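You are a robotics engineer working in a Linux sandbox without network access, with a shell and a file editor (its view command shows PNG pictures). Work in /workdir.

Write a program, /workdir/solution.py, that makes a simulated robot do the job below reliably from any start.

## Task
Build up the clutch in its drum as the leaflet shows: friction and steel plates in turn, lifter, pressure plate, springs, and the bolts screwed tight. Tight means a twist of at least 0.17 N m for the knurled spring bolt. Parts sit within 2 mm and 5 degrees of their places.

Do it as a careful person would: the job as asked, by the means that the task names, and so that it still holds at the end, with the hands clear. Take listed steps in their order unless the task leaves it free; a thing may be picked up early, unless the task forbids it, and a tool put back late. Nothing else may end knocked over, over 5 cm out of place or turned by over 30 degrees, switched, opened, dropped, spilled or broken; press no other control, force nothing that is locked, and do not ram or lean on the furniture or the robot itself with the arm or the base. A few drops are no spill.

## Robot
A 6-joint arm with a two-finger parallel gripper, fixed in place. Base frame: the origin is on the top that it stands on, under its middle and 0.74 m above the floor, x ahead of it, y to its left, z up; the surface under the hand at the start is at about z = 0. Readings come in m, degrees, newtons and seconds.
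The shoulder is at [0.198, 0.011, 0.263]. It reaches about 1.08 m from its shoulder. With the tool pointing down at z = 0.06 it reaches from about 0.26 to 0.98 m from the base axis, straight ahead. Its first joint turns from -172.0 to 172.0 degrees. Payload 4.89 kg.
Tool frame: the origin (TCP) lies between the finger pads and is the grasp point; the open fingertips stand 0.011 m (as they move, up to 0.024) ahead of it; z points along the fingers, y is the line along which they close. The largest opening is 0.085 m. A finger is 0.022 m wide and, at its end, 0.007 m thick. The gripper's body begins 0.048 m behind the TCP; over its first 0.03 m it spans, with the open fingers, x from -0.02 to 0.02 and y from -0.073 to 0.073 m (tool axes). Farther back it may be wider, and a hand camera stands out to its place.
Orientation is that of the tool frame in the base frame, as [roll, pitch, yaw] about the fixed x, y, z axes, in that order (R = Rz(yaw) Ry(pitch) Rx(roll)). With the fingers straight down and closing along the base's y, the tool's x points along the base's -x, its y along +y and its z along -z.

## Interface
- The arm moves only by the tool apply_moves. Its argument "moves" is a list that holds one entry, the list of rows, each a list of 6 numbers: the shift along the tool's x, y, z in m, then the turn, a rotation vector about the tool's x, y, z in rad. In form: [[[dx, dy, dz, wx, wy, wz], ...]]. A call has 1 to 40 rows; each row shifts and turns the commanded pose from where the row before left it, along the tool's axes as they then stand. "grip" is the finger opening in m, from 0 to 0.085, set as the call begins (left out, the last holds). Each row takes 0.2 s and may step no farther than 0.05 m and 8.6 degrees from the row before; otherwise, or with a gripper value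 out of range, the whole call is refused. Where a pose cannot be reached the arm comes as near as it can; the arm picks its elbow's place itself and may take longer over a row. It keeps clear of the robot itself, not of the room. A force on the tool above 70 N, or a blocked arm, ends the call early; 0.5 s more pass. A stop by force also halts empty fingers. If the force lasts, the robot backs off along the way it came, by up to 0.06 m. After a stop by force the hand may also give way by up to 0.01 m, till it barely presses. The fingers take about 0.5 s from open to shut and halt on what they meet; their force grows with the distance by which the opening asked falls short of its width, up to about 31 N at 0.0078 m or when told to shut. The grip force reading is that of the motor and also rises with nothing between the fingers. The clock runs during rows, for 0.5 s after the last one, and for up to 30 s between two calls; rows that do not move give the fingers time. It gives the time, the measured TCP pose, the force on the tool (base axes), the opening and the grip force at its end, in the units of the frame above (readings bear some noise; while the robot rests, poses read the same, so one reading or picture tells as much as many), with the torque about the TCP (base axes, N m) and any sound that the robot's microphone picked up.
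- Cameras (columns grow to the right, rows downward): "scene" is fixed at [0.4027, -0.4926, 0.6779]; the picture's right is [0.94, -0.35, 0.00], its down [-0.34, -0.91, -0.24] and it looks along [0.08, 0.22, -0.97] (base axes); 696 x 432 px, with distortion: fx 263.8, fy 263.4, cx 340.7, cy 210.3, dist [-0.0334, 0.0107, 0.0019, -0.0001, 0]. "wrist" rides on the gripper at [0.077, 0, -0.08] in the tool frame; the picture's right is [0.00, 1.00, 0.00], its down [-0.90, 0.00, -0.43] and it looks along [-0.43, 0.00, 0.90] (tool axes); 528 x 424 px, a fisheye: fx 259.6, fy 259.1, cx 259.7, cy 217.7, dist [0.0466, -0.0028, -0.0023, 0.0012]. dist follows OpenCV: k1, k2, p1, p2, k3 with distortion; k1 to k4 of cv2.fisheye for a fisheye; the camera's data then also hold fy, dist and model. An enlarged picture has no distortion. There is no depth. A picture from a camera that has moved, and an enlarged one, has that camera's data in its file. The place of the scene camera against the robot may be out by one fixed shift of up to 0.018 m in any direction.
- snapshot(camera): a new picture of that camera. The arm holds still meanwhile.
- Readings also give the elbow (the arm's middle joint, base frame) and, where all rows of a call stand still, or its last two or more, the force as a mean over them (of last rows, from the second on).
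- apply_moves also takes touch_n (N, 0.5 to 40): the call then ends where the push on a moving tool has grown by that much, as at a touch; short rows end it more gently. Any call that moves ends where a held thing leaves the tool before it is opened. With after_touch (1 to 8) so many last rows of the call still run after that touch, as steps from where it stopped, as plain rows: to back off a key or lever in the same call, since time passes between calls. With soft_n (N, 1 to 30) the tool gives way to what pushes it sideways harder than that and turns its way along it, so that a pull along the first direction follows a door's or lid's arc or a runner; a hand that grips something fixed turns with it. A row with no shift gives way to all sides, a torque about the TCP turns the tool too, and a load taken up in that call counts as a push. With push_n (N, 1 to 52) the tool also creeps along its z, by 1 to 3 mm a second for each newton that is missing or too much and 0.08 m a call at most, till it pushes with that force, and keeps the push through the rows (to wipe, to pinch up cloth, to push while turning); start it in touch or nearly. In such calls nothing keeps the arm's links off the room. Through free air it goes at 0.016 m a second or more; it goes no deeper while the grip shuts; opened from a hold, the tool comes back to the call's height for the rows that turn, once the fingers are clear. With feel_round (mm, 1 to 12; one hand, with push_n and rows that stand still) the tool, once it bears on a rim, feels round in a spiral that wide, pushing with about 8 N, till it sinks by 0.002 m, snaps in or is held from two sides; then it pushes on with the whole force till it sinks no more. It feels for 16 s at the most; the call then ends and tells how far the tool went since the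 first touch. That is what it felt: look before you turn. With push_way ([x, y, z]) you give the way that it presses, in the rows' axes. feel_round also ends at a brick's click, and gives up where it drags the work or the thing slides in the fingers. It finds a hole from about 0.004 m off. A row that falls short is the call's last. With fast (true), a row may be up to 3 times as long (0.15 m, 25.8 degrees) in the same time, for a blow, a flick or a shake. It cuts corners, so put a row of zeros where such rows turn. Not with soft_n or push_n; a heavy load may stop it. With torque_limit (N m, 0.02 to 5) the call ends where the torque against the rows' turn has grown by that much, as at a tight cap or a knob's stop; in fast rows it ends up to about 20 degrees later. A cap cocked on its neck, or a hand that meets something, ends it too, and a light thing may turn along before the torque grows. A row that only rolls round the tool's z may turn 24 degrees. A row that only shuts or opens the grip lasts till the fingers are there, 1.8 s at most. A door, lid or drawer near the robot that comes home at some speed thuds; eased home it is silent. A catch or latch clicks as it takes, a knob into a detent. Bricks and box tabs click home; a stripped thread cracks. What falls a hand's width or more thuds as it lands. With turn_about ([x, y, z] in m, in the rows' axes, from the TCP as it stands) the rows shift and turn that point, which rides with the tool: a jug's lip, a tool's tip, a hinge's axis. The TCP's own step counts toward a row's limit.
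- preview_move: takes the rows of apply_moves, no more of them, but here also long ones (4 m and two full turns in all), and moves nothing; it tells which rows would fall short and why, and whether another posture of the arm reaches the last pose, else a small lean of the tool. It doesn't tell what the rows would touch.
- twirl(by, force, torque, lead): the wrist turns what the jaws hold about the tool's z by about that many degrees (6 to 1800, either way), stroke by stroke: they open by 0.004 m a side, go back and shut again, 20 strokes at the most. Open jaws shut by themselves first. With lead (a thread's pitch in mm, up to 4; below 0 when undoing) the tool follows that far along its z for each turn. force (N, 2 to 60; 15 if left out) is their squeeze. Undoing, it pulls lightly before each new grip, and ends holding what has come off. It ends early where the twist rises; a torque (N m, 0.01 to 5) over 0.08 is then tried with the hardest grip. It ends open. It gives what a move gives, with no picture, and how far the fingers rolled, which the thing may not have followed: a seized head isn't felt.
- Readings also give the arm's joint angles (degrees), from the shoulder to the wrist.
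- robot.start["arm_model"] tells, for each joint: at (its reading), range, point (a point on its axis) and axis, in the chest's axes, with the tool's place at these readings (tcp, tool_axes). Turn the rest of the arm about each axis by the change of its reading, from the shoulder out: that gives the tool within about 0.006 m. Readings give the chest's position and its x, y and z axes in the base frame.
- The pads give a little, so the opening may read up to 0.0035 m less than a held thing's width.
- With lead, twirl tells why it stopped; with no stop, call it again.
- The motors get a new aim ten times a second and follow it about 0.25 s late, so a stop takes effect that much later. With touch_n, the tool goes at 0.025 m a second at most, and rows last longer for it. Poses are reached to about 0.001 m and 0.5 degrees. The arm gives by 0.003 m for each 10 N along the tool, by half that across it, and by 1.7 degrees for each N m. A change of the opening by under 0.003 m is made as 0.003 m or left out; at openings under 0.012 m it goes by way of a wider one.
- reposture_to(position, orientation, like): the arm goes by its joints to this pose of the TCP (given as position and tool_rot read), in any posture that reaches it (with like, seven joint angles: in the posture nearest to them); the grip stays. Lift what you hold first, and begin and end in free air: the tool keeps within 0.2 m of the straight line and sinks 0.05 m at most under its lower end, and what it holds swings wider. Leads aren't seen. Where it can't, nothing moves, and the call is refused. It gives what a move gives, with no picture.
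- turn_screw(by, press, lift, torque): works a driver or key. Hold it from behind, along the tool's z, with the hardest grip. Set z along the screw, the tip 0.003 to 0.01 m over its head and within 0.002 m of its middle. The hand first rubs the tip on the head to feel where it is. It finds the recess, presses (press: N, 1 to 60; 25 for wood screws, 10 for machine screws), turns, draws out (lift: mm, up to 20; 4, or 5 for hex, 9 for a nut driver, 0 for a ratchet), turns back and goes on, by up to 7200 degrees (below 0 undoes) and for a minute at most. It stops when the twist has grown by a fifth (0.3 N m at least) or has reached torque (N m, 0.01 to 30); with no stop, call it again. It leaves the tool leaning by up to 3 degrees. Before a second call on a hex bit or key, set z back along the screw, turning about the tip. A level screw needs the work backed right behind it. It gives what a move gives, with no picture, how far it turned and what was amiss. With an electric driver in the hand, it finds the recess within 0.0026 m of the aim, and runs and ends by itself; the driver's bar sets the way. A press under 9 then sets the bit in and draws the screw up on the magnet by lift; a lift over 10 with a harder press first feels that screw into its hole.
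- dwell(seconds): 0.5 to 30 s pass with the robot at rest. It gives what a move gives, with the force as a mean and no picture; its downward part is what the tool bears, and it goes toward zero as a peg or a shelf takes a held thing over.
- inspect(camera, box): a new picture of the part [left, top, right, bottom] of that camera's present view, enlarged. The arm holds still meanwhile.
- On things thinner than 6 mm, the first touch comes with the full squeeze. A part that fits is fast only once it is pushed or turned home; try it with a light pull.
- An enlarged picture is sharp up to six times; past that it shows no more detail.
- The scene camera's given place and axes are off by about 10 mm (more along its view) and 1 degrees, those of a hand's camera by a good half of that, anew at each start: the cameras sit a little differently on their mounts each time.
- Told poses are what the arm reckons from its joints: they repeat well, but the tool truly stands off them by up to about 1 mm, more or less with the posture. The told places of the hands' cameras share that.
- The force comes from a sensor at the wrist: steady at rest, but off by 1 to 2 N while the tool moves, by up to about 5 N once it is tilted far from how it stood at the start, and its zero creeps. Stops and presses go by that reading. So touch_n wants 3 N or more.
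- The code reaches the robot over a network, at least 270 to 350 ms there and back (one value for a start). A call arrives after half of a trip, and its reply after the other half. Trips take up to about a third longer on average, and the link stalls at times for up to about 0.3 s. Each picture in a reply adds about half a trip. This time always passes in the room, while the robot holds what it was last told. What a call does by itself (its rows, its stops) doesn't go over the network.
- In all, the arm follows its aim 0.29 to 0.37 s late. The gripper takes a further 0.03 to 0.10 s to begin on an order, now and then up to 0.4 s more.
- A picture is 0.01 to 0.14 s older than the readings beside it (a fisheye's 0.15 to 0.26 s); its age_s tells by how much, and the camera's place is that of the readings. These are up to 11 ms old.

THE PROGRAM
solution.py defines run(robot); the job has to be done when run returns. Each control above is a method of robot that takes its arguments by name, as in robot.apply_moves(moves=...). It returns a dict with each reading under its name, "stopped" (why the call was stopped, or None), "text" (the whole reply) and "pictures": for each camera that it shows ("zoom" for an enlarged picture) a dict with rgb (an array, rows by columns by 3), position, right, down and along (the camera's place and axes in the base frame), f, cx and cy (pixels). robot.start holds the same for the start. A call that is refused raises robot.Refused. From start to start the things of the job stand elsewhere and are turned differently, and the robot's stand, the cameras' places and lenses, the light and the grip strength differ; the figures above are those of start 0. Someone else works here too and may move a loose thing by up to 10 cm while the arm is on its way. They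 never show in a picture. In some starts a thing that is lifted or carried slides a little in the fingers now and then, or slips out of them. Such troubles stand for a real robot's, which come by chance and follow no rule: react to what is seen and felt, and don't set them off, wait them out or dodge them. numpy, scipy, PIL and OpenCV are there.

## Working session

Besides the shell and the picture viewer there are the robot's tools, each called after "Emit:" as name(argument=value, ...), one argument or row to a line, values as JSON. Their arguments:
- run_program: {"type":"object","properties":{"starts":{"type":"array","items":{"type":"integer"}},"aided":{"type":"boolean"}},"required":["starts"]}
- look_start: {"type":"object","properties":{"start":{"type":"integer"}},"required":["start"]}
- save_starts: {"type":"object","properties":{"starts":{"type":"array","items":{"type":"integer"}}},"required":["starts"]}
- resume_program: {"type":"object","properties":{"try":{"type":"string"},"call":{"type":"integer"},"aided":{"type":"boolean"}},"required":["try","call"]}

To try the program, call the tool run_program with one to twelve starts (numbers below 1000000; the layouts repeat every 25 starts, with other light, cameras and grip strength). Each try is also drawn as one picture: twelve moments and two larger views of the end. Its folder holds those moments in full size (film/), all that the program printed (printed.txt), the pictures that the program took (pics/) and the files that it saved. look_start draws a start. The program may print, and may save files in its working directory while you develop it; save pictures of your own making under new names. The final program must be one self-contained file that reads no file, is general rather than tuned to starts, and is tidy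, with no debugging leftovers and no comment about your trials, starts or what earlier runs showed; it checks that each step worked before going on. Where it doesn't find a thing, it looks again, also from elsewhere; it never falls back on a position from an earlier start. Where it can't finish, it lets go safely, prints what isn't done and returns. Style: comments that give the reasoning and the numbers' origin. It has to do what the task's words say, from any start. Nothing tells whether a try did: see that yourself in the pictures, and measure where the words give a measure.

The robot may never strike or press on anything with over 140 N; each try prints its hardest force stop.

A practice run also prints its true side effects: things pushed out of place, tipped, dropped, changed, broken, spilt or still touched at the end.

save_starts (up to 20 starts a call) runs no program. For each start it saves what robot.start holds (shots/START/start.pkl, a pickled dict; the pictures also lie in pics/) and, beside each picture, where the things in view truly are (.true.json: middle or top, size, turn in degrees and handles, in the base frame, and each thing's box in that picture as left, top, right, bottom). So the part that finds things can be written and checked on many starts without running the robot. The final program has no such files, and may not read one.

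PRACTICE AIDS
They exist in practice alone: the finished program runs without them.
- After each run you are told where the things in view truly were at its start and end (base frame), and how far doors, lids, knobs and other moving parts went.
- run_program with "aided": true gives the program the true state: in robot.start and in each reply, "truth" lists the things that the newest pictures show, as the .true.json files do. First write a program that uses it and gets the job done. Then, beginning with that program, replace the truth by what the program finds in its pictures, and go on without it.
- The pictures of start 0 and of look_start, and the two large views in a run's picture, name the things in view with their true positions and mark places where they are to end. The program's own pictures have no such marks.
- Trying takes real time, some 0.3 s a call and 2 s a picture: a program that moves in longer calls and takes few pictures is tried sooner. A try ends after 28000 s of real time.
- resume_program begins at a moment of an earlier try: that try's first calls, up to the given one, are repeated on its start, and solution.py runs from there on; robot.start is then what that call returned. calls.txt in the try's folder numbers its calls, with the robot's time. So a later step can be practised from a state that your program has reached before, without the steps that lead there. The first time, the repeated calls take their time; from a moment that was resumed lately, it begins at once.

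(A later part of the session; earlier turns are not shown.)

```bash
cd /workdir; cat src/70_bench.py src/50_things.py
```

```text
# ----------------------------------------------------------------------------------- the bench

class Part:
    def __init__(self, kind, pose):
        self.kind, self.pose = kind, pose

    @property
    def centre(self):
        return self.pose[:3, 3]

    @property
    def solids(self):
        return self.kind.shape.at(self.pose)


def slanted(heading, slope):
    return (turn(z=heading) @ turn(y=slope))[:3, 2]


class Bench:
    """What is known of the bench: the drum, the fixtures and the parts, loose or fitted."""

    # A thing counts as found when the pictures show this share of its edges; other things that
    # happen to look like it reach about 0.4.
    FOUND = 0.55

    def __init__(self, arm, camera):
        self.arm, self.camera = arm, camera
        self.drum = self.leaflet = None
        self.fixtures = {}
        self.loose, self.fitted = [], []

    def fixed(self):
        solids = ROBOT_STAND + [BENCH_TOP]
        if self.leaflet is None:
            # Till the leaflet is found, anything round the robot may be as high as it is.
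            return solids + [tube(np.eye(4), 3000, 0, 270, bore=300)]
        solids += DRUM.at(self.drum) + [solid.moved(self.leaflet) for solid in LEAFLET.solids + BACKGROUND]
        return solids + [solid for fixture, pose in self.fixtures.items() for solid in fixture.at(pose)]

    def solids(self, but=None):
        return self.fixed() + [solid for part in self.loose + self.fitted if part is not but for solid in part.solids]

    def missing(self, kind):
        return kind.count - sum(part.kind is kind for part in self.loose + self.fitted)

    def survey(self):
        self.find_drum()
        views = list(self.sweep(self.cells()))
        for fixture in LOW_FIXTURES:
            share, pose = fixture.find(views, self.drum[:3, 3], self.fixed())
            if share > 0.35:
                self.fixtures[fixture] = pose
        self.gather(views)
        # A part that has not been found might lie on one that is about to be lifted.
        self.search(KINDS)

    def hover(self, point, roll):
        """Holds the hand upright over the point, above everything, with its last joint at this angle."""
        arm, pose = self.arm, shift(*point[:2], 0.34) @ FINGERS_DOWN
        for q in arm.kin.joints([pose @ side for side in spokes(2)], 1):
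            if arm.travel(arm.kin.poses(np.r_[q[:5], roll])[0], 1, self.fixed(), OPEN):
                return True
        return False

    def drum_leads(self):
        """Places to look for the drum: from the scene camera, then from the hand's, held all round."""
        robot = self.arm.robot
        rows, columns = np.shape(robot.start["pictures"]["scene"]["rgb"])[:2]
        view = View(robot.inspect(camera="scene", box=[0, 0, columns - 1, rows - 1])["pictures"]["zoom"])
        yield from itertools.islice(drum_guesses(view), 1)
        for heading in (0, 45, 90, -45, -90):
            point = slanted(heading * DEG, 90 * DEG) * 0.55
            if self.hover(point, 0):
                guesses = drum_guesses(self.camera.shoot(point, 0.5))
                yield from (guess for guess in itertools.islice(guesses, 1) if guess[0] > 0.1)

    def find_drum(self):
        """Finds the drum and the leaflet. Seeing the drum with the hand turned four ways, and then
        from close by, also tells where the camera truly sits on its mount."""
        arm, camera = self.arm, self.camera
        arm.line(shift(z=max(0.34 - arm.pose[2, 3], 0)) @ arm.pose, 0.02)
        for _, guess in self.drum_leads():
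            wide, sightings = [], []
            for roll in np.sign(arm.q[5] or 1) * np.array([135, 45, -45, -135]) * DEG:
                if self.hover(guess[:3, 3], roll):
                    wide.append(camera.shoot(guess[:3, 3], 0.5))
                    view = camera.shoot(guess[:3, 3] + 0.03 * UP, 0.14)
                    share, pose = sight_drum(view, guess)
                    sightings += [(view, pose)] * int(share > self.FOUND)
            if len(sightings) > 1:
                break
        else:
            raise Trouble("the drum was not found")
        self.drum, camera.fix = calibrate(sightings)
        for view in wide:
            view.pose = view.told @ camera.fix
        share, pose = LEAFLET.find(wide, self.drum[:3, 3], ROBOT_STAND + DRUM.at(self.drum))
        if share < self.FOUND:
            raise Trouble("the leaflet was not found, so the arm cannot keep clear of it")
        self.leaflet = pose
        for heading, slope in zip(compass(4), (0, 24, 24, 24)):
            camera.go_see(self.drum[:3, 3] + 0.075 * UP, 0.2, self.fixed(), slanted(heading, slope * DEG))
            view = camera.shoot(self.drum[:3, 3] + 0.03 * UP, 0.12)
            pose = fit(DRUM, self.drum, [view], 4 * MM, (5, 5, 5, 1, 1, 1))
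            sightings += [(view, pose)] * int(support(DRUM, pose, [view]) > self.FOUND)
        self.drum, camera.fix = calibrate(sightings)

    def cells(self):
        """Points 20 mm apart over the work area: the 0.6 m before the leaflet, as far as the arm reaches."""
        local = level_grid(15 * MM * UP, 0.68, 0.02).reshape(-1, 3)
        cells = carry(self.leaflet, local[(local[:, 1] > -0.59) & (local[:, 1] < 0.07)])
        return cells[(np.linalg.norm((cells - self.arm.kin.foot)[:, :2], axis=1) < 1.1) & (clearance(cells, self.fixed()) > 0)]

    def sweep(self, cells, wish=UP, distance=0.34):
        """Yields pictures that between them show these points, each aimed where most is unseen."""
        unseen, targets = cells, cells[::7]
        while len(targets):
            gain = (np.linalg.norm(targets[:, None] - unseen, axis=-1) < distance / 2).sum(1)
            if gain.max() < 8:
                return
            target = targets[gain.argmax()]
            targets = targets[np.linalg.norm(targets - target, axis=1) > distance / 3]
            if self.camera.go_see(target, distance, self.solids(), wish):
                view = self.camera.shoot(target, 0.55 * distance)
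                unseen = unseen[~view.shows(unseen, self.fixed()) | (np.linalg.norm(unseen - target, axis=1) > distance)]
                yield view

    def hints(self, kind, views):
        """Points where a part of this kind may lie, likeliest first."""
        known = self.loose + self.fitted
        screens = self.fixed() + [ROBOT_COLUMN] + [solid for part in known if part.kind is PRESSURE for solid in part.solids]
        found, dark, plates = [], [], [part.solids[0] for part in known if not part.kind.small]
        if kind is LIFTER:
            # It is as dark as the mats, the stand's sockets and the shadows of the small parts.
            mats = [fixture.at(pose)[0] for fixture, pose in self.fixtures.items() if fixture.ribs]
            dark = mats + [socket.moved(pose) for fixture, pose in self.fixtures.items() for socket in fixture.barrels[:4]]
            dark += [tube(shift(*part.centre), 18, -12, -8) for part in known if part.kind.small]
            postures = [np.eye(4)] + [spoke @ turn(y=tilt_of(kind.rests[1])) for spoke in spokes(12)]
            # A plain outline scores about 0.25, a plain patch 0.9.
            found = [(3.7 * score, point) for view in views for score, point in outlines(kind.shape, postures, view, mats)]
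        found += [hint for view in views for hint in spots(kind.shape, view, screens, dark, plates)]
        cells = self.cells()
        return [point for _, point in sorted(found, key=lambda hint: -hint[0])
                if np.linalg.norm((cells - point)[:, :2], axis=1).min() < 0.08]

    def gather(self, views):
        """Looks closely at the likely places in these pictures till no part is missing."""
        for kinds in ([FRICTION], [STEEL], [PRESSURE], [SPRING, BOLT], [LIFTER]):
            tried, misses = [], 0
            for point in self.hints(kinds[0], views) if sum(map(self.missing, kinds)) else ():
                if not sum(map(self.missing, kinds)) or misses > 6:
                    break
                known = [part.centre for part in self.loose if part.kind.small == kinds[0].small]
                if all(np.linalg.norm((point - other)[:2]) > kinds[0].size for other in tried + known):
                    tried.append(point)
                    misses += self.examine([kind for kind in kinds if self.missing(kind)], point) is None

    def examine(self, kinds, point):
        """Looks at a point from two sides. A new part of one of these kinds there is noted and returned."""
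        small = kinds[0].small
        for _ in range(2):
            views = []
            for _ in range(2):
                if not self.camera.go_see(point, 0.18 if small else 0.22, self.solids(), UP, [view.eye - point for view in views]):
                    return None
                views.append(self.camera.shoot(point, 0.045 if small else 0.095))
            places, pitch = [], (0.8 if small else 1.1) * MM
            screens = DRUM.at(self.drum)[1:] + [solid for part in self.fitted for solid in part.solids]
            for kind in kinds:
                first = locate(kind.shape, kind.postures, views, point, 0.02, pitch, screens, [BENCH_TOP])
                again = locate(kind.shape, kind.postures, views, first[1][:3, 3], 0.012, pitch, screens, [BENCH_TOP])
                places += [(*first, kind), (*again, kind)]
            share, pose, kind = max(places, key=lambda place: place[0])
            off = np.linalg.norm(pose[:3, 3] - point)
            if not (0.015 < off < 0.06 and share > 0.3):
                break
            point = pose[:3, 3]
        known = (any(part.kind.small == small and apart(part.pose, pose)[0] < 9 * MM for part in self.loose)
                 or any(part.kind is kind and apart(part.pose, pose)[0] < 4 * MM for part in self.fitted))
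        if share < self.FOUND or known or (small and clearance(pose[:3, 3], self.fixed() + screens) < MM):
            return None
        self.loose.append(Part(kind, self.at_rest(kind, pose)))
        return self.loose[-1]

    def at_rest(self, kind, pose):
        """A fitted pose is up to 4 degrees off; it is made exact where the part plainly lies on a
        flat top: a mat's ribs, the stand or the drum's base, a mat, or the bench."""
        pose = along(pose[:3, 3], pose[:3, 2]) if kind.small else pose
        feet = pose[None, :3, 3] if kind.small or kind is PRESSURE else carry(pose, circle(55, 0)[:, :3])
        for top, rest in itertools.product(np.array([14, 8, 6, 0]) * MM, kind.rests):
            flat = shift(*pose[:2, 3], top) @ turn(z=yaw_of(pose)) @ rest
            far, turned = apart(flat, pose)
            if far < 2 * MM and turned < (5 if kind.small else 3.5) * DEG:
                if clearance(feet * [1, 1, 0] + (top - MM) * UP, self.fixed()).min() < 0:
                    return shift(z=(pose[2, 3] - flat[2, 3]) / 3) @ flat
        return pose

    def confirm(self, part):
        """Whether the part still lies where it was seen."""
        shape, others = part.kind.shape, self.solids(part)
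        view = self.camera.shoot(part.centre, part.kind.size + 0.02)
        sight = along(view.eye, unit(part.centre - view.eye))
        pose = fit(shape, part.pose, [view], 4 * MM, (4, 4, 0.25, 2, 2, 6), others, sight)
        far, turned = apart(pose, part.pose)
        say('    confirm', round(support(shape, pose, [view], others), 2), round(far / MM, 1), round(turned / DEG, 1))
        return support(shape, pose, [view], others) > 0.42 and far < 2.2 * MM and turned < 7 * DEG

    def in_drum(self, part):
        return beside(part.pose, self.drum) < 0.065 and part.centre[2] > 0.037

    def look_in(self):
        """Pictures of the drum's inside, from two sides."""
        middle, views = self.drum[:3, 3] + 0.065 * UP, []
        for _ in range(2):
            if not self.camera.go_see(middle + 0.02 * UP, 0.17, self.solids(), UP, [view.eye - middle for view in views]):
                raise Trouble("the camera does not get a look into the drum")
            views.append(self.camera.shoot(middle, 0.078))
        return views

    def sits(self, part, views):
        """Whether the pictures show the part in the seat where it is supposed to be."""
        shape, others = SPRING_END if part.kind is SPRING else part.kind.shape, self.solids(part)
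        pose = fit(shape, part.pose, views, 3 * MM, (3, 3, 3, 4, 4, 4), others)
        share = support(shape, pose, views, others)
        say('    sits', part.kind.name, round(share, 2), P(inverse(part.pose) @ pose), truth_err(part.kind, part.pose))
        return share > 0.5 and part.kind.agrees(pose, part.pose)

    def review(self):
        """Looks at the top part on the drum's axis and on each post; returns those not in their places."""
        views = self.look_in()
        return [part for index, part in enumerate(self.fitted)
                if all(beside(part.pose, other.pose) > 0.015 for other in self.fitted[index + 1:] + self.loose)
                and not self.sits(part, views)]

    def blocker(self, part):
        """A loose part that lies on this one, or leans or stands so close that lifting would upset it."""
        for other in self.loose:
            if other.kind.small > part.kind.small or other.centre[2] > part.centre[2] + (0.008 if part.kind.small else MM):
                points = carry(other.pose, other.kind.spheres[:, :3])[:, None] - np.arange(0, 0.03, 0.002)[:, None] * UP
                if clearance(points, part.solids).min() < 2 * MM:
                    return other
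        return None

    def parking(self, part):
        """Yields, for free places well within reach, the poses in which the part could be laid there."""
        kind = part.kind
        others = [solid for solid in self.solids(part) if solid is not BENCH_TOP]
        if kind in (FRICTION, STEEL):
            places = [pose @ shift(x, y * MM, 14 * MM) for mat, pose in self.fixtures.items()
                      for y in np.reshape(mat.ribs, (-1, 2)).mean(1)
                      for x in np.linspace(-1, 1, 11) * (mat.edges[:, 0].max() - 0.07)]
            places = [place for place in places
                      if all(beside(place, other.pose) > other.kind.size + 0.08 for other in self.loose if other is not part)]
            cramped, headings = np.zeros(len(places)), spokes(48)[:6]
        else:
            # Near the drum the bench top is sure to go on.
            places = [shift(*cell[:2]) for cell in self.cells()
                      if np.linalg.norm(carry(inverse(self.drum), cell) / [0.24, 0.4, 1]) < 1]
            room = clearance([place[:3, 3] + 5 * MM * UP for place in places], others, kind.size + 0.09)
            cramped = np.where(room > kind.size + 0.02, -6 * room, np.inf)
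            headings = spokes(8 if kind.small else 1)
        cost = cramped + [abs(beside(place, shift(*self.arm.kin.foot)) - 0.55) + 0.2 * beside(place, part.pose) for place in places]
        while np.isfinite(cost).any():
            best = places[cost.argmin()]
            yield [best @ heading @ rest for rest in kind.rests for heading in headings]
            cost[[beside(place, best) < 0.08 for place in places]] = np.inf

    def find_again(self, kind, point):
        """Looks for a part that is no longer where it was: there first, then round about."""
        if self.examine([kind], point) is None:
            cells = self.cells()
            self.gather(list(self.sweep(cells[np.linalg.norm(cells - point, axis=1) < 0.17])))

    def search(self, kinds):
        """Looks for missing parts of these kinds everywhere: from above, and from three sides."""
        for wish in [UP] + [slanted(heading, 30 * DEG) for heading in compass(3)]:
            if any(map(self.missing, kinds)):
                views = list(self.sweep(self.cells(), wish, 0.3))
                mouth = self.drum[:3, 3] + (BASKET_TOP + 6) * MM * UP
                if self.camera.go_see(mouth, 0.22, self.solids(), wish):
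                    views.append(self.camera.shoot(mouth, 0.09))
                self.gather(views)


# ---------------------------------------------------------------------------------- the things

POSTS = spokes(3, 30)
POST_TOP, SHAFT_TOP, BASKET_TOP = 63.4, 51.5, 72.0


def drum_shape():
    """Base, gear, basket of eight two-faced fingers, hub, nut, hollow shaft and three posts."""
    solids = ([box(np.eye(4), (-85, 85), (-85, 85), (0, 8)), tube(np.eye(4), 75, 17, 30),
               tube(np.eye(4), 68, 8, 37), tube(np.eye(4), 47, 37, 57.4, bore=42.7),
               tube(np.eye(4), 13, 37, 44), tube(np.eye(4), 9.3, 37, SHAFT_TOP, bore=5)]
              + [tube(post, 5, 37, POST_TOP) for post in POSTS]
              + [tube(corner, 7.5, 8, 13) for corner in spokes(4, 104.6, 45 * DEG)]
              + [box(face, (64.3, 68.2), (-9.2, 9.2), (30, BASKET_TOP - 0.5))
                 for first in (-14.5, 14.5) for face in spokes(8, first=first * DEG)])
    finger = [polyline([(68.1, 10.3, BASKET_TOP), (63.9, 26.5, BASKET_TOP), (55.4, 40.9, BASKET_TOP)], 4),
              polyline([(65.2, 9.5, BASKET_TOP), (61.1, 25.3, BASKET_TOP), (52.8, 39.4, BASKET_TOP)], 4)]
    nut = [corner[:3, 3] / MM + 44 * UP for corner in spokes(6, 15.2)]
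    return Shape(solids, [rectangle(85, 85, 8, 4), copies(np.vstack(finger), spokes(8)),
                          polyline(nut, 2.5, closed=True), circle(9.3, SHAFT_TOP), circle(42.7, 57.4, 8),
                          copies(circle(2.95, POST_TOP, 1.2), POSTS)])


def friction_shape():
    """A ring with 24 linings and 8 tabs. Its frame, like the steel plate's, lies in its middle."""
    tab = polyline([(62, -6.5, 1.5), (68.5, -6.5, 1.5), (68.5, 6.5, 1.5), (62, 6.5, 1.5)])
    groove = np.vstack([polyline([(50, y, 1.75), (61, y, 1.75)], 3) for y in (-1, 1)])
    return Shape([tube(np.eye(4), 62, -1.75, 1.5, bore=49)]
                 + [box(spoke, (61, 68.5), (-6.5, 6.5), (-1.5, 1.5)) for spoke in spokes(8)],
                 [circle(49, 1.5, 4), circle(62.2, 1.5, 4), copies(np.vstack([tab, groove]), spokes(8))],
                 paint=(brownness, 50, 61))


def steel_shape():
    """A ring with 8 teeth inside."""
    tooth = polyline([(48.2, -5.2, 1), (45.5, -5.2, 1), (45.5, 5.2, 1), (48.2, 5.2, 1)], 1)
    bore = circle(48.5, 1, 4)
    between_teeth = abs(wrap(np.arctan2(bore[:, 1], bore[:, 0]), 45 * DEG)) > 7 * DEG
    return Shape([tube(np.eye(4), 62, -1, 1, bore=48.5)]
                 + [box(spoke, (45.5, 49), (-5.2, 5.2), (-1, 1)) for spoke in spokes(8)],
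                 [circle(62, 1, 4), bore[between_teeth], copies(tooth, spokes(8))], paint=(paleness, 50, 61))


def pressure_shape():
    """A disc that stands on three cups, with three ribs and a boss that holds a white bearing.
    Its frame lies in the disc's upper face, with a cup on its x."""
    body = [tube(np.eye(4), 61, -6.8, -0.4), tube(np.eye(4), 12.3, 0, 15)]
    rib = np.vstack([polyline([(20, y, 6.5), (44, y, 1.5)], 4) for y in (-1.2, 1.2)])
    return Shape(body + [tube(cup, 11, -17, -6) for cup in POSTS],
                 [circle(61.2, -0.4, 4), circle(61, -6.8, 4), circle(6.4, 16, 1.2), circle(11.1, 16.2, 1.5),
                  copies(circle(9.8, 0, 1.5), POSTS), copies(rib, spokes(3, first=np.pi))],
                 paint=(redness, 42, 58))


def turned_shape(profile, **looks):
    """A round part, from its profile: (radius, height) of each rim, from the bottom up."""
    steps = [(a, b) for a, b in zip(profile, profile[1:]) if a[1] < b[1]]
    solids = [tube(np.eye(4), min(a[0], b[0]), a[1], b[1]) for a, b in steps]
    barrels = [solid for solid, (a, b) in zip(solids, steps) if a[0] == b[0]]
    return Shape(solids, [circle(*rim, 1.6) for rim in profile], barrels, **looks)


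DRUM = drum_shape()
FRICTION_SHAPE, STEEL_SHAPE, PRESSURE_SHAPE = friction_shape(), steel_shape(), pressure_shape()
LIFTER_SHAPE = turned_shape([(3, -12.7), (4, -11.5), (4, -1.8), (10.4, -1.8), (10.4, 1.8), (5.9, 2.1), (5.9, 13.3),
                             (5, 14.4)], paint=(darkness, 0, 6))
SPRING_SHAPE = turned_shape([(8.25, -15), (8.25, 15)], paint=(yellowness, 0, 8), tone=yellowness, outline_only=True)
# Of a spring in its cup, only the flat end shows well.
SPRING_END = Shape([], [circle(8.4, 15, 1.2), circle(5.6, 15, 1.2)], tone=yellow_tone)
BOLT_SHAPE = turned_shape([(2, -27), (2.85, -25.7), (2.85, -6), (11.4, -6), (12, -5.4), (12, 4.8), (10.7, 6)],
                          paint=(yellowness, 0, 8), tone=brass_tone, outline_only=True)


def any_way(most=180):
    """Postures with the z axis all round, 15 degrees apart, up to that far from upright."""
    return [turn(z=heading) @ turn(y=tilt * DEG) for tilt in range(0, most + 1, 15)
            for heading in compass(max(1, round(24 * np.sin(tilt * DEG))))]


def sight_drum(view, guess):
    """The drum's pose from one picture alone, with its support. The drum is tall, so its look
    changes with the place: the search is repeated from where it led."""
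    pose = guess
    for half in (0.04, 0.012, 0.006):
        postures = [turn(z=yaw_of(pose) + angle * DEG) for angle in range(-9, 10, 3)]
        pose = max((next(slider(DRUM, view, pose[:3, 3] + lift * half * UP, half, 1.5 * MM)(postures), (0, pose))
                    for lift in (-0.3, 0, 0.3)), key=lambda place: place[0])[1]
    # Base and basket look the same after a quarter turn; the posts do not.
    poses = [fit(DRUM, pose @ quarter, [view], 4 * MM, (5, 5, 10, 1, 1, 3)) for quarter in spokes(4)]
    return max(((support(DRUM, pose, [view]), pose) for pose in poses), key=lambda place: place[0])


def calibrate(sightings):
    """From pairs of a view and the drum's pose in it: the one drum pose, and the camera's offset
    from its told place on the mount, that explain them all."""
    marks = DRUM.edges[::12, :3]
    first = level(sightings[0][1])

    def unpack(x):
        return shift(*x[:3] * MM) @ first @ turn(z=x[3] * DEG), shift(*x[4:7] * MM) @ turn(*x[7:] * DEG)

    def misses(x):
        drum, fix = unpack(x)
        seen = [(view.project(carry(drum, marks), view.told @ fix) - view.project(carry(pose, marks))).ravel()
                for view, pose in sightings]
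        # The drum stands on the bench; the mount is stated to be off by some 6 mm and 0.6 degrees.
        return np.concatenate(seen + [[drum[2, 3] / (0.3 * MM)], x[4:7] / 6, x[7:] / 0.6])

    return unpack(least_squares(misses, np.zeros(10), loss="soft_l1", f_scale=2.0).x)


class Fixture(Shape):
    """A thing that stays where it is. marks(x, y) tells, for offsets in mm, which regions of the
    bench should show a colour (True) and which should not (False) where it stands."""

    def __init__(self, name, solids, edges, marks, barrels=(), ribs=()):
        super().__init__(solids, edges, barrels)
        self.name, self.marks, self.ribs = name, marks, ribs

    def find(self, views, centre, solids):
        """Its best pose in pictures that each show some of the bench, as (support, pose)."""
        grid = level_grid(centre + 10 * MM * UP, 0.72, 4 * MM)
        # A place is read mostly from the picture that saw it from nearest by.
        weights = [view.shows(grid, solids) / np.linalg.norm(grid - view.eye, axis=-1) ** 12 for view in views]
        maps = {}

        def stencils(x, y):
            for region, colour, wanted in self.marks(x, y):
                if colour not in maps:
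                    total = sum(weight * view.read(colour, grid) for weight, view in zip(weights, views))
                    maps[colour] = [np.float32((share + 0.15) / (sum(weights) + 1))
                                    for share in (sum(weights) - total, total)]
                yield region, maps[colour][wanted]

        half = np.linalg.norm(self.edges[:, :2], axis=1).max() + 0.04
        poses = [fit(self, pose @ quarter, views, 10 * MM, (15, 15, 0.2, 0.1, 0.1, 4), solids)
                 for _, pose in itertools.islice(stencil_places(grid, stencils, half, compass(90)), 2)
                 for quarter in spokes(4)[:2 if self.ribs else 1]]
        return max(((support(self, pose, views, solids, MM), level(pose)) for pose in poses),
                   key=lambda place: place[0])


def leaflet_fixture():
    """A sheet 420 mm wide that leans back by 28 degrees; its frame lies in the middle of its foot,
    with y to the back."""
    sheet = shift(z=2 * MM) @ turn(x=62 * DEG)
    solids = [box(sheet, (-210, 210), (0, 302), (-150, 3))]
    edges = copies(polyline([(-210, 120, 3), (-210, 0, 3), (210, 0, 3), (210, 120, 3)], 8), [sheet])

    def marks(x, y):
        return [((abs(x) < 205) & (y > 2) & (y < 14), paleness, True),
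                ((abs(x) < 205) & (y > 2) & (y < 90), woodness, False),
                ((abs(x) < 205) & (y > -25) & (y < -5), woodness, True),
                ((abs(x) > 222) & (abs(x) < 260) & (y > -10) & (y < 14), paleness, False)]

    return Fixture("leaflet", solids, [edges], marks)


def stand_fixture():
    """A wooden board with four black sockets and three steel pegs."""
    sockets = [shift(x * MM, -25 * MM) for x in (-90, -30, 30, 90)]
    pegs = [shift(x * MM, 28 * MM) for x in (-60, 0, 60)]
    barrels = [tube(socket, 8.4, 8, 30) for socket in sockets] + [tube(peg, 3.6, 8, 16) for peg in pegs]
    edges = [rectangle(120, 50, 8, 8), copies(circle(8.4, 30), sockets), copies(circle(3.6, 16), pegs)]

    def marks(x, y):
        socket, peg = (np.min([np.hypot(x - at[0, 3] / MM, y - at[1, 3] / MM) for at in row], 0)
                       for row in (sockets, pegs))
        return [(socket < 7, darkness, True), (peg < 4, woodness, False), (peg < 4, darkness, False),
                ((peg > 8) & (peg < 20), woodness, True), ((socket > 18) & (socket < 30), woodness, True),
                ((socket > 18) & (socket < 30), darkness, False)]

    return Fixture("stand", [box(np.eye(4), (-120, 120), (-50, 50), (0, 8))] + barrels, edges, marks, barrels)


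def mat_fixture(length, width, ribs):
    """A dark mat (half sizes) with pairs of ribs along its x, on which the plates lie."""
    solids = ([box(np.eye(4), (-length, length), (-width, width), (0, 6))]
              + [box(np.eye(4), (3 - length, length - 3), (y - 2.5, y + 2.5), (6, 14)) for y in ribs])
    edges = [rectangle(length, width, 6, 8), copies(rectangle(length - 3, 2.5, 14, 12), [shift(y=y * MM) for y in ribs])]

    def marks(x, y):
        beyond = np.maximum(abs(x) - length, abs(y) - width)
        sides = [side & (beyond > 4) & (beyond < 20) for side in (x > length, x < -length, y > width, y < -width)]
        return ([((beyond > -14) & (beyond < -2), darkness, True), (beyond < 0, darkness, True)]
                + [(side, woodness, True) for side in sides])

    return Fixture("mat", solids, edges, marks, ribs=ribs)


LEAFLET, STAND = leaflet_fixture(), stand_fixture()
LOW_FIXTURES = [mat_fixture(166.5, 161.5, (-115, -53, 53, 115)), mat_fixture(81.5, 77.5, (-31, 31)), STAND]
# In the leaflet's frame: the back strip of the bench, where cans stand, and the wall.
BACKGROUND = [box(np.eye(4), (-3000, 3000), (80, 200), (0, 230)), box(np.eye(4), (-3000, 3000), (160, 900), (0, 2000))]
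```

```bash
cd /workdir; cat src/30_view.py src/40_fit.py
```

```text
# ------------------------------------------------------------------------------------ pictures

def hand_blocks(tool, gap):
    """What the wrist camera sees of the hand: pad, back and linkage of each finger, and the body."""
    tip, half = fingertip(gap) / MM, gap / 2 / MM
    finger = [((-11.5, 11.5), (half, half + 8), (tip - 38, tip + 0.7)),
              ((-8, 8), (half + 7, half + 14.5), (tip - 38, tip - 4)),
              ((-21, 21), (half, half + 22), (-60, tip - 34)),
              ((-12, 12), (half + 13, half + 38), (-60, tip - 40))]
    return ([box(tool @ turn(z=side), *spans) for side in compass(2) for spans in finger]
            + [box(tool, (-24, 24), (-60, 60), (-75, -44))])


class View:
    """An enlarged picture, which is a plain pinhole picture, with its camera's pose."""

    def __init__(self, picture, fix=np.eye(4), hand=(), target=(0, 0, 0)):
        self.rgb = np.asarray(picture["rgb"], np.float32)
        self.f, self.centre = picture["f"], np.array([picture["cx"], picture["cy"]])
        self.told = shift(*picture["position"])
        self.told[:3, :3] = Rotation.from_matrix(
            np.transpose([picture[axis] for axis in ("right", "down", "along")])).as_matrix()
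        self.pose = self.told @ fix
        self.hand, self.target = list(hand), target
        self.layers = {}

    @property
    def eye(self):
        return self.pose[:3, 3]

    def project(self, points, pose=None):
        local = carry(inverse(self.pose if pose is None else pose), points)
        return self.f * local[..., :2] / np.maximum(local[..., 2:], MM) + self.centre

    def rays(self, pixels):
        flat = (np.asarray(pixels, float) - self.centre) / self.f
        return unit(np.concatenate([flat, np.ones_like(flat[..., :1])], -1) @ self.pose[:3, :3].T)

    def hit(self, pixels, height):
        """Where the pixels' rays meet the level plane at that height."""
        rays = self.rays(pixels)
        return self.eye + rays * (height - self.eye[2]) / np.minimum(rays[..., 2:], -1e-3)

    def grain(self, point):
        """The size of a pixel at that point; no less than 0.2 mm, the width of a worn edge."""
        return max(carry(inverse(self.pose), point)[2] / self.f, 0.2 * MM)

    def frames(self, points):
        """Which points lie within the picture."""
        pixels = self.project(points)
        return ((pixels > 3) & (pixels < np.array(self.rgb.shape[1::-1]) - 4)).all(-1)

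    def shows(self, points, solids=()):
        """Which points lie within the picture, and off the outlines of the hand and these solids."""
        clear = np.ones(self.rgb.shape[:2], np.uint8)
        for block in self.hand:
            corners = self.project(carry(block.pose, CORNERS * block.size))
            cv2.fillConvexPoly(clear, cv2.convexHull(corners.clip(-2e4, 2e4).astype(np.int32)), 0)
        shown = sample(clear, self.project(points), cv2.INTER_NEAREST, cv2.BORDER_CONSTANT) > 0
        for solid in solids:
            shown[shown] = solid.chord(points[shown], self.eye) == 0
        return shown

    def read(self, layer, points):
        """What the picture made by layer(view) shows at these points."""
        if layer not in self.layers:
            self.layers = {layer: layer(self)}
        return sample(self.layers[layer], self.project(points))


def sample(image, pixels, way=cv2.INTER_LINEAR, border=cv2.BORDER_REPLICATE):
    grid = np.asarray(pixels, np.float32).clip(-3e4, 3e4)
    if grid.size == 0:
        return np.zeros(grid.shape[:-1] + image.shape[2:], image.dtype)
    values = cv2.remap(image, grid.reshape(len(grid), -1, 2), None, way, borderMode=border)
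    return values.reshape(grid.shape[:-1] + image.shape[2:])


def level_grid(centre, half, pitch):
    """A square of points on the level plane through the centre; rows run along y."""
    steps = np.arange(-round(half / pitch), round(half / pitch) + 1) * pitch
    x, y = np.meshgrid(steps, steps)
    return np.stack([x, y, 0 * x], -1) + centre


def ramp(value, low, high):
    return np.clip((value - low) / (high - low), 0, 1).astype(np.float32)


# Colours are told by ratios, which hold in any brightness. Typical values (R, G, B): wood 165, 140,
# 100; the drum's base 35, 57, 95; the linings 170, 115, 85. A small offset calms the grain in the dark.

def channels(view, offset=6):
    return np.moveaxis(view.rgb + offset, -1, 0)


def blueness(view):
    red, green, blue = channels(view)
    return ramp(blue / red, 1.25, 1.6) * ramp(blue / green, 1.12, 1.3)


def woodness(view):
    red, green, blue = channels(view)
    return ramp(red / blue, 1.16, 1.28) * ramp(green / blue, 1.08, 1.16) * ramp(red / green, 1.7, 1.45)


def brownness(view):
    red, green, blue = channels(view)
    return ramp(red / blue, 1.14, 1.26) * ramp(red / green, 2.2, 1.8) * ramp(red * blue / green ** 2, 0.88, 0.96)


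def redness(view):
    red, green, blue = channels(view)
    return ramp(red / np.maximum(green, blue), 1.7, 2.1)


def greyness(view):
    red, _, blue = channels(view)
    return ramp(red / blue, 1.35, 1.2) * ramp(blue / red, 1.6, 1.35)


def darkness(view):
    """Dark grey or black: the mats, the lifter and the stand's sockets."""
    brightness = view.rgb.mean(-1)
    return np.maximum(greyness(view) * ramp(brightness, 135, 100), ramp(brightness, 55, 35))


def paleness(view):
    return greyness(view) * ramp(view.rgb.mean(-1), 80, 115)


def yellowness(view):
    """Springs and bolt heads, with the 3 mm gaps between a spring's coils closed."""
    red, green, blue = channels(view, 12)
    size = 2 * round(2 * MM / view.grain(view.target)) + 1
    return cv2.morphologyEx(ramp(np.minimum(red, green) / blue, 1.8, 2.6), cv2.MORPH_CLOSE,
                            cv2.getStructuringElement(cv2.MORPH_ELLIPSE, (size, size)))


def even_tone(view):
    """The square root makes an edge nearly as clear in shade as in full light."""
    return np.sqrt(view.rgb + 6) / 4.5


def brass_tone(view):
    """Paints a bolt's head flat, as its knurling would be taken for its outline."""
    head = yellowness(view)[..., None]
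    return even_tone(view) * (1 - head) + head * np.float32([3, 2.6, 0.5])


def yellow_tone(view):
    return even_tone(view) * yellowness(view)[..., None]


def best_places(grid, postures, scores, spacing):
    """Yields (score, pose) over a grid of places, best first and at least spacing apart;
    scores(posture) rates every place for one posture."""
    best, which = np.zeros(grid.shape[:2]), np.zeros(grid.shape[:2], int)
    for index, posture in enumerate(postures):
        score = scores(posture)
        which[score > best] = index
        best = np.maximum(best, score)
    while best.max() > 0:
        at = np.unravel_index(best.argmax(), best.shape)
        yield best[at], shift(*grid[at]) @ postures[which[at]]
        best[np.linalg.norm(grid - grid[at], axis=-1) < spacing] = 0


def stencil_places(grid, stencils, half, yaws):
    """Slides stencils over maps of the bench. stencils(x, y) gives, for offsets in mm, pairs of a
    region and the map of what should be seen in it; a place scores the product of their means."""
    offsets = level_grid(np.zeros(3), half, grid[0, 1, 0] - grid[0, 0, 0]) / MM

    def scores(posture):
        x, y, _ = np.moveaxis(carry(inverse(posture), offsets), -1, 0)
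        return np.prod([cv2.filter2D(evidence, -1, region.astype(np.float32) / region.sum())
                        for region, evidence in stencils(x, y)], 0)

    return best_places(grid * [1, 1, 0], [turn(z=yaw) for yaw in yaws], scores, half)


def drum_guesses(view):
    """Likely places of the drum's blue base, 170 mm square, of which the gear leaves the corners."""
    grid = level_grid(10 * MM * UP, 1.0, 4 * MM)
    blue, wood = (view.read(colour, grid) * view.shows(grid) for colour in (blueness, woodness))
    bench = ramp(cv2.blur(wood, (70, 70)), 0, 0.3)

    def stencils(x, y):
        square, radius = np.maximum(abs(x), abs(y)), np.hypot(x, y)
        return [((square < 83) & (radius > 78), blue), (radius < 65, (1 - blue) * (1 - wood)),
                ((square > 92) & (square < 115), (1 - blue) * bench)]

    return stencil_places(grid, stencils, 0.165, compass(48)[:12])


class Camera:
    """The wrist camera: where to hold it, and its pictures."""

    # The fingertips show 13 degrees below the picture's middle, so things are best seen above it.
    GAZE = turn(x=17 * DEG)

    def __init__(self, arm):
        self.arm = arm
        picture = arm.robot.start["pictures"]["wrist"]
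        self.f, self.centre = picture["f"], np.array([picture["cx"], picture["cy"]])
        self.size = np.array(np.shape(picture["rgb"])[1::-1])
        self.told_mount = inverse(arm.pose) @ View(picture).told
        self.fix = np.eye(4)

    @property
    def mount(self):
        return self.told_mount @ self.fix

    def shoot(self, target, radius):
        """An enlarged picture of a ball round the target."""
        arm = self.arm
        local = carry(inverse(arm.pose @ self.mount), target)
        far = np.linalg.norm(local)
        # In a fisheye the distance from the picture's middle goes with the angle.
        half = np.clip(1.05 * self.f * np.arcsin(min(radius / far, 1)), 40, 175)
        middle = self.centre + self.f * np.arccos(local[2] / far) * unit(local[:2])
        middle = np.clip(middle, half, self.size - 1 - half)
        reply = arm.robot.inspect(camera="wrist", box=[int(v) for v in (*middle - half, *middle + half)])
        return View(reply["pictures"]["zoom"], self.fix, hand_blocks(arm.pose, arm.gap), target)

    def go_see(self, target, distance, solids, wish=UP, unlike=()):
        """Brings the camera to where it has a free sight of the target: near the direction wished
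        for, well off the directions in unlike, and with little travel. Tells whether it could."""
        arm, gap = self.arm, OPEN
        ways = np.array([UP] + [(turn(z=heading) @ turn(y=slope * DEG))[:3, 2]
                                for slope in (12, 24, 36, 48, 60) for heading in compass(12)])
        sight = target + ways[:, None] * np.linspace(0.03, distance, 25)[:, None]
        cost = np.arccos(np.clip(ways @ unit(wish), -1, 1))
        cost += 150 * (0.012 - room_round(np.pad(sight, ((0, 0), (0, 0), (0, 1))), solids, 0.012))
        for other in unlike:
            cost += 4 * np.maximum(40 * DEG - np.arccos(np.clip(ways @ unit(other), -1, 1)), 0)
        back = turn(y=np.pi) @ inverse(self.mount @ self.GAZE)
        farther, rolls = (1, 1.3, 1.8), compass(12)
        ends = np.array([shift(z=distance * more) @ turn(z=roll) @ back for more in farther for roll in rolls])
        poses = (np.array([along(target, way) for way in ways])[:, None] @ ends).reshape(-1, 4, 4)
        cost = (cost[:, None] + 1.5 * np.repeat(farther, len(rolls))).ravel()
        cost += 0.3 * np.arccos(-poses[:, 2, 2].clip(-1, 1))
        sides, poses = np.repeat([arm.side, -arm.side], len(poses)), np.concatenate([poses, poses])
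        q = arm.kin.joints(poses, sides)
        cost = np.r_[cost, cost] + 0.12 * abs(q - arm.q).sum(1) - 0.15 * sides
        order = np.argsort(cost)[:np.isfinite(cost).sum()]
        for batch in np.array_split(order, len(order) // 60 + 1):
            free = batch[arm.room(poses[batch], q[batch], gap, solids + [CLUTTER]) > 0.015]
            if any(arm.travel(poses[i], sides[i], solids, gap) for i in free[:3]):
                return True
        return False


# ---------------------------------------------------------------- fitting shapes to pictures

def polyline(corners, pitch=2.0, closed=False):
    """Edge points (x, y, z, direction) along a line through corners given in mm."""
    corners = np.array(list(corners) + list(corners[:closed]), float)
    rows = []
    for a, b in zip(corners, corners[1:]):
        count = max(1, round(np.linalg.norm(b - a) / pitch))
        rows += [np.r_[(a + (b - a) * (i + 0.5) / count) * MM, unit(b - a)] for i in range(count)]
    return np.array(rows)


def circle(radius, height, pitch=2.0):
    angles = compass(round(2 * np.pi * radius / pitch))
    cos, sin = np.cos(angles), np.sin(angles)
    return np.c_[radius * MM * cos, radius * MM * sin, height * MM + 0 * cos, -sin, cos, 0 * cos]


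def rectangle(x, y, height, pitch):
    return polyline([(x, y, height), (-x, y, height), (-x, -y, height), (x, -y, height)], pitch, closed=True)


def copies(edges, poses):
    return np.vstack([np.c_[carry(pose, edges[:, :3]), edges[:, 3:] @ pose[:3, :3].T] for pose in poses])


def spokes(count, radius=0.0, first=0.0):
    """Frames at even angles round z, radius mm out."""
    return [turn(z=first + angle) @ shift(radius * MM) for angle in compass(count)]


def hidden(points, eye, solids, graze=0.4 * MM):
    middle = points.sum(0) / max(len(points), 1)
    spread = np.linalg.norm(points - middle, axis=1).max(initial=0)
    sight = unit(eye - middle)
    depth = np.zeros(len(points))
    for solid in solids:
        offset = solid.pose[:3, 3] - middle
        if offset @ offset - max(offset @ sight, 0) ** 2 < (spread + solid.bound) ** 2:
            depth += solid.chord(points, eye)
    return depth > graze


class Shape:
    """What a thing looks like: its edges, the round solids (barrels) whose flanks show as edges
    too, and the solids that hide them. paint is a colour and the radii (mm) between which it shows;
    tone makes the picture that edges are sought in."""

    def __init__(self, solids, edges, barrels=(), paint=None, tone=even_tone, outline_only=False):
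        self.solids, self.edges, self.barrels = solids, np.vstack(edges), barrels
        self.paint, self.tone, self.outline_only = paint, tone, outline_only

    def at(self, pose):
        return [solid.moved(pose) for solid in self.solids]

    def seen_from(self, eye, pose):
        """The edge points that show from the eye, with the ways along and across the edge."""
        eye = carry(inverse(pose), eye)
        edges = [self.edges]
        for barrel in self.barrels:
            x, y, _ = carry(inverse(barrel.pose), eye)
            _, radius, half = barrel.size
            if np.hypot(x, y) > radius:
                count = round(half / (0.7 * MM))
                flank = np.tile([radius, 0, 0, 0, 0, 1], (count, 1))
                flank[:, 2] = half * ((2 * np.arange(count) + 1) / count - 1)
                aside = np.arccos(radius / np.hypot(x, y))
                edges.append(copies(flank, [barrel.pose @ turn(z=np.arctan2(y, x) + a) for a in (-aside, aside)]))
        edges = np.vstack(edges)
        across = np.cross(edges[:, 3:], unit(edges[:, :3] - eye))
        keep = (np.linalg.norm(across, axis=1) > 0.3) & ~hidden(edges[:, :3], eye, self.solids)
        points, ways, across = edges[keep, :3], edges[keep, 3:], unit(across[keep])
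        if self.outline_only:
            left, right = (hidden(2 * (points + side * across) - eye, eye, self.solids, 0)
                           for side in (-0.3 * MM, 0.3 * MM))
            points, ways, across = (rows[left != right] for rows in (points, ways, across))
        return carry(pose, points), ways @ pose[:3, :3].T, across @ pose[:3, :3].T


def find_edges(shape, pose, views, reach, others=()):
    """Looks across each of the shape's edge points for the three clearest edges within reach.
    Returns the points, the ways across, the pixel sizes, the offsets found and how clear each is."""
    found = []
    for view in views:
        points, ways, across = shape.seen_from(view.eye, pose)
        keep = view.frames(points) & ~hidden(points, view.eye, view.hand + list(others))
        points, ways, across = points[keep], ways[keep], across[keep]
        grain = view.grain(points.sum(0) / max(len(points), 1))
        count = max(round(2 * reach / grain), 4) + 3
        steps = np.arange(-count, count + 1) * grain / 2
        strip = (points[:, None, None] + across[:, None, None] * steps[:, None, None]
                 + ways[:, None, None] * grain * np.array([-1.0, 0.0, 1.0])[:, None])
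        profile = np.atleast_3d(view.read(shape.tone, strip).mean(2))
        slope = np.linalg.norm(profile[:, 4:] - profile[:, :-4], axis=-1)
        before, middle, after = slope[:, :-2], slope[:, 1:-1], slope[:, 2:]
        peaks = middle * ((middle > before) & (middle >= after))
        # Each peak's place is the top of a parabola through it and its neighbours.
        between = (after - before) / np.maximum(2 * (2 * middle - before - after), 1e-6)
        offsets = steps[3:-3] + between.clip(-0.5, 0.5) * grain / 2
        clear = ramp(peaks, 0.04, 0.2) * np.sqrt(peaks / (peaks.max(1, keepdims=True) + 1e-6))
        best = np.argsort(-peaks, axis=1)[:, :3]
        found.append((points, across, np.full(len(points), grain),
                      np.take_along_axis(offsets, best, 1), np.take_along_axis(clear, best, 1)))
    return [np.concatenate(column) for column in zip(*found)]


def support(shape, pose, views, others=(), slack=0.4 * MM):
    """The share of the shape's edges that the pictures show where this pose puts them."""
    _, _, grain, offsets, clear = find_edges(shape, pose, views, 2.5 * slack, others)
    near = ramp(abs(offsets) / np.maximum(slack, 0.8 * grain[:, None]), 1.5, 0.5)
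    return (clear * near).max(1).sum() / max(len(grain), 20)


def fit(shape, pose, views, reach=3 * MM, give=(10, 10, 10, 20, 20, 20), others=(), frame=np.eye(4)):
    """Refines a pose till the shape's edges lie on those in the pictures. give is how far (mm,
    degrees; the frame's axes) the pose may be off; it holds back whatever the pictures do not
    settle. A single descent easily locks onto a neighbouring edge, so many are run side by side."""
    guess, chance = pose, np.random.default_rng(0)
    axes = np.kron(np.eye(2), frame[:3, :3]) / (np.array(give) * np.repeat([MM, DEG], 3))
    stiffness = axes @ axes.T
    for near, descents in ((reach, 48), (reach / 2, 12), (0.5 * MM, 1)):
        points, across, grain, offsets, clear = find_edges(shape, pose, views, 1.3 * near, others)
        if len(points) < 10:
            break
        slopes = np.c_[across, np.cross(points - pose[:3, 3], across)]
        drift = np.r_[pose[:3, 3] - guess[:3, 3], rotvec(pose @ inverse(guess))]
        spread = np.linalg.cholesky(np.linalg.inv(slopes.T @ slopes * 16 / (len(points) * near ** 2) + stiffness))
        steps = np.vstack([np.zeros(6), chance.normal(size=(descents - 1, 6)) @ spread.T])
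        for width in np.geomspace(near, 0.5 * MM, 7):
            width = np.maximum(width, grain)
            likely = clear / (1 + ((offsets - (steps @ slopes.T)[..., None]) / width[:, None]) ** 2) ** 2
            chosen = offsets[np.arange(len(points)), likely.argmax(-1)]
            pull = slopes.T * (likely.max(-1) / width ** 2)[:, None]
            steps = np.linalg.solve(pull @ slopes + stiffness,
                                    pull @ chosen[..., None] - (stiffness @ drift)[:, None])[..., 0]
        step = steps[(likely.max(-1).sum(-1) - (((steps + drift) @ axes) ** 2).sum(-1)).argmax()]
        pose = shift(*pose[:3, 3] + step[:3]) @ turn(*step[3:]) @ shift(*-pose[:3, 3]) @ pose
    return pose


def ring_mean(evidence, inner, outer, pitch):
    radius = np.linalg.norm(level_grid(np.zeros(3), outer * MM, pitch), axis=-1) / MM
    ring = ((radius >= inner) & (radius <= outer)).astype(np.float32)
    return cv2.filter2D(evidence, -1, ring / ring.sum())


def spots(shape, view, solids, backdrop=(), lying_on_it=()):
    """Yields (score, point) where the picture shows a patch of the shape's colour and size. The
    backdrop's solids have that colour anyway, so where they show it counts neither for nor against."""
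    colour, inner, outer = shape.paint
    pitch = (1.5 + outer / 40) * MM
    grid = level_grid(view.target, 0.4, pitch)
    shown, paint = view.shows(grid, solids), view.read(colour, grid)
    plain = shown & (paint > 0.2) & bool(backdrop)
    floor = view.hit(view.project(grid[plain]), 0)
    plain[plain] = hidden(floor, view.eye, backdrop) & ~hidden(floor, view.eye, lying_on_it)
    patch = np.float32(paint * (shown & ~ndimage.binary_dilation(plain)))
    other = np.float32(np.select([plain, shown], [0.8, 1 - paint], 0.5))
    score = ring_mean(patch, inner, outer, pitch) * ring_mean(other, outer + 10, outer + 17, pitch) ** 2
    for value, pose in best_places(grid, [np.eye(4)], lambda _: score * (score > 0.25), (outer + 10) * MM):
        yield value, pose[:3, 3]


def slider(shape, view, centre, half, pitch, sectors=1):
    """Makes a function that slides the shape, in given postures, over the level plane through the
    centre, and yields (score, pose), best first. The score tells how well the edges' directions
    agree, whatever their contrast, and whether the shape's colour is where it should be. Where the
    edges are split into sectors by their direction, the worst one counts, so straight lines fail."""
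    grid = level_grid(centre, half + np.linalg.norm(shape.edges[:, :3], axis=1).max(), pitch)
    fine = view.read(shape.tone, grid[:, :, None] + CORNERS[::2] * [pitch / 4, pitch / 4, 0]).mean(2)
    down, right = np.gradient(np.atleast_3d(cv2.GaussianBlur(fine, (0, 0), 0.6)), axis=(0, 1))
    # Squaring a gradient as a complex number makes dark-to-light and light-to-dark the same.
    field = ((right + 1j * down) ** 2).sum(-1)
    field *= view.shows(grid) / (ndimage.maximum_filter(abs(field), 5) + 0.08 ** 2)
    field = [cv2.GaussianBlur(part.astype(np.float32), (0, 0), 0.8) for part in (field.real, field.imag)]
    weight = 1.0 * (abs(grid - centre).max(-1) <= half)
    if shape.paint is not None:
        colour, inner, outer = shape.paint
        weight *= ramp(ring_mean(view.read(colour, grid), inner, outer, pitch), 0.15, 0.6)

    def match(cells, normals):
        size = abs(cells).max()
        stencil = np.zeros((2 * size + 1,) * 2, np.complex64)
        np.add.at(stencil, (cells[:, 1] + size, cells[:, 0] + size), normals / len(normals))
        return sum(cv2.filter2D(part, -1, kernel, borderType=cv2.BORDER_CONSTANT)
                   for part, kernel in zip(field, (stencil.real, stencil.imag)))

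    def scores(posture):
        points, ways, _ = shape.seen_from(view.eye, shift(*centre) @ posture)
        here, ahead = (view.hit(view.project(at), centre[2]) for at in (points, points + 0.1 * MM * ways))
        normals = -(unit(ahead - here) @ [1, 1j, 0]) ** 2
        cells = np.rint((here - centre)[:, :2] / pitch).astype(int)
        groups = np.array_split(np.argsort(np.angle(normals)), sectors)
        return np.min([match(cells[group], normals[group]) for group in groups], 0) * weight

    return lambda postures: best_places(grid, postures, scores, 0.025)


def outlines(shape, postures, view, backdrop):
    """Yields (score, point) where the shape's outline shows on a backdrop of its own colour."""
    for tile in level_grid(view.target, 0.36, 0.12).reshape(-1, 3):
        if view.frames(tile + 0.05 * CORNERS * [1, 1, 0]).any() and clearance(tile, backdrop, 0.1) < 0.08:
            for value, pose in itertools.islice(slider(shape, view, tile, 0.06, MM, 4)(postures), 2):
                if clearance(pose[:3, 3], backdrop) < 0.015:
                    yield value, pose[:3, 3]


def locate(shape, postures, views, centre, half, pitch, others, ground):
    """The best pose near the centre, from two views, as (support, pose). In each posture the best
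    places in the two pictures are joined up by crossing their rays. No pose may reach into the
    ground: a bolt that stands on its head would else pass for one that is sunk up to it."""
    sliders = [slider(shape, view, centre, half, pitch) for view in views]
    eyes = np.array([view.eye for view in views])
    guesses = []
    for posture in postures:
        places = [next(slide([posture]), (0, shift(*centre))) for slide in sliders]
        rays = unit([pose[:3, 3] for _, pose in places] - eyes)
        off_ray = np.eye(3) - rays[:, :, None] * rays[:, None]
        point = np.linalg.lstsq(np.vstack(off_ray), (off_ray @ eyes[..., None]).ravel(), rcond=None)[0]
        miss = np.linalg.norm(off_ray[0] @ (point - eyes[0]))
        guesses.append((places[0][0] * places[1][0] / (1 + (miss / (3 * MM)) ** 2), shift(*point) @ posture))

    def sunk(pose):
        return -clearance(carry(pose, shape.edges[::4, :3]), ground).min()

    starts = (pose for _, pose in sorted(guesses, key=lambda guess: -guess[0]) if sunk(pose) < 10 * MM)
    poses = [fit(shape, pose, views, others=others) for pose in itertools.islice(starts, 5)]
    return max([(0, shift(*centre))] + [(support(shape, pose, views, others), pose) for pose in poses if sunk(pose) < 5 * MM],
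               key=lambda place: place[0])
```

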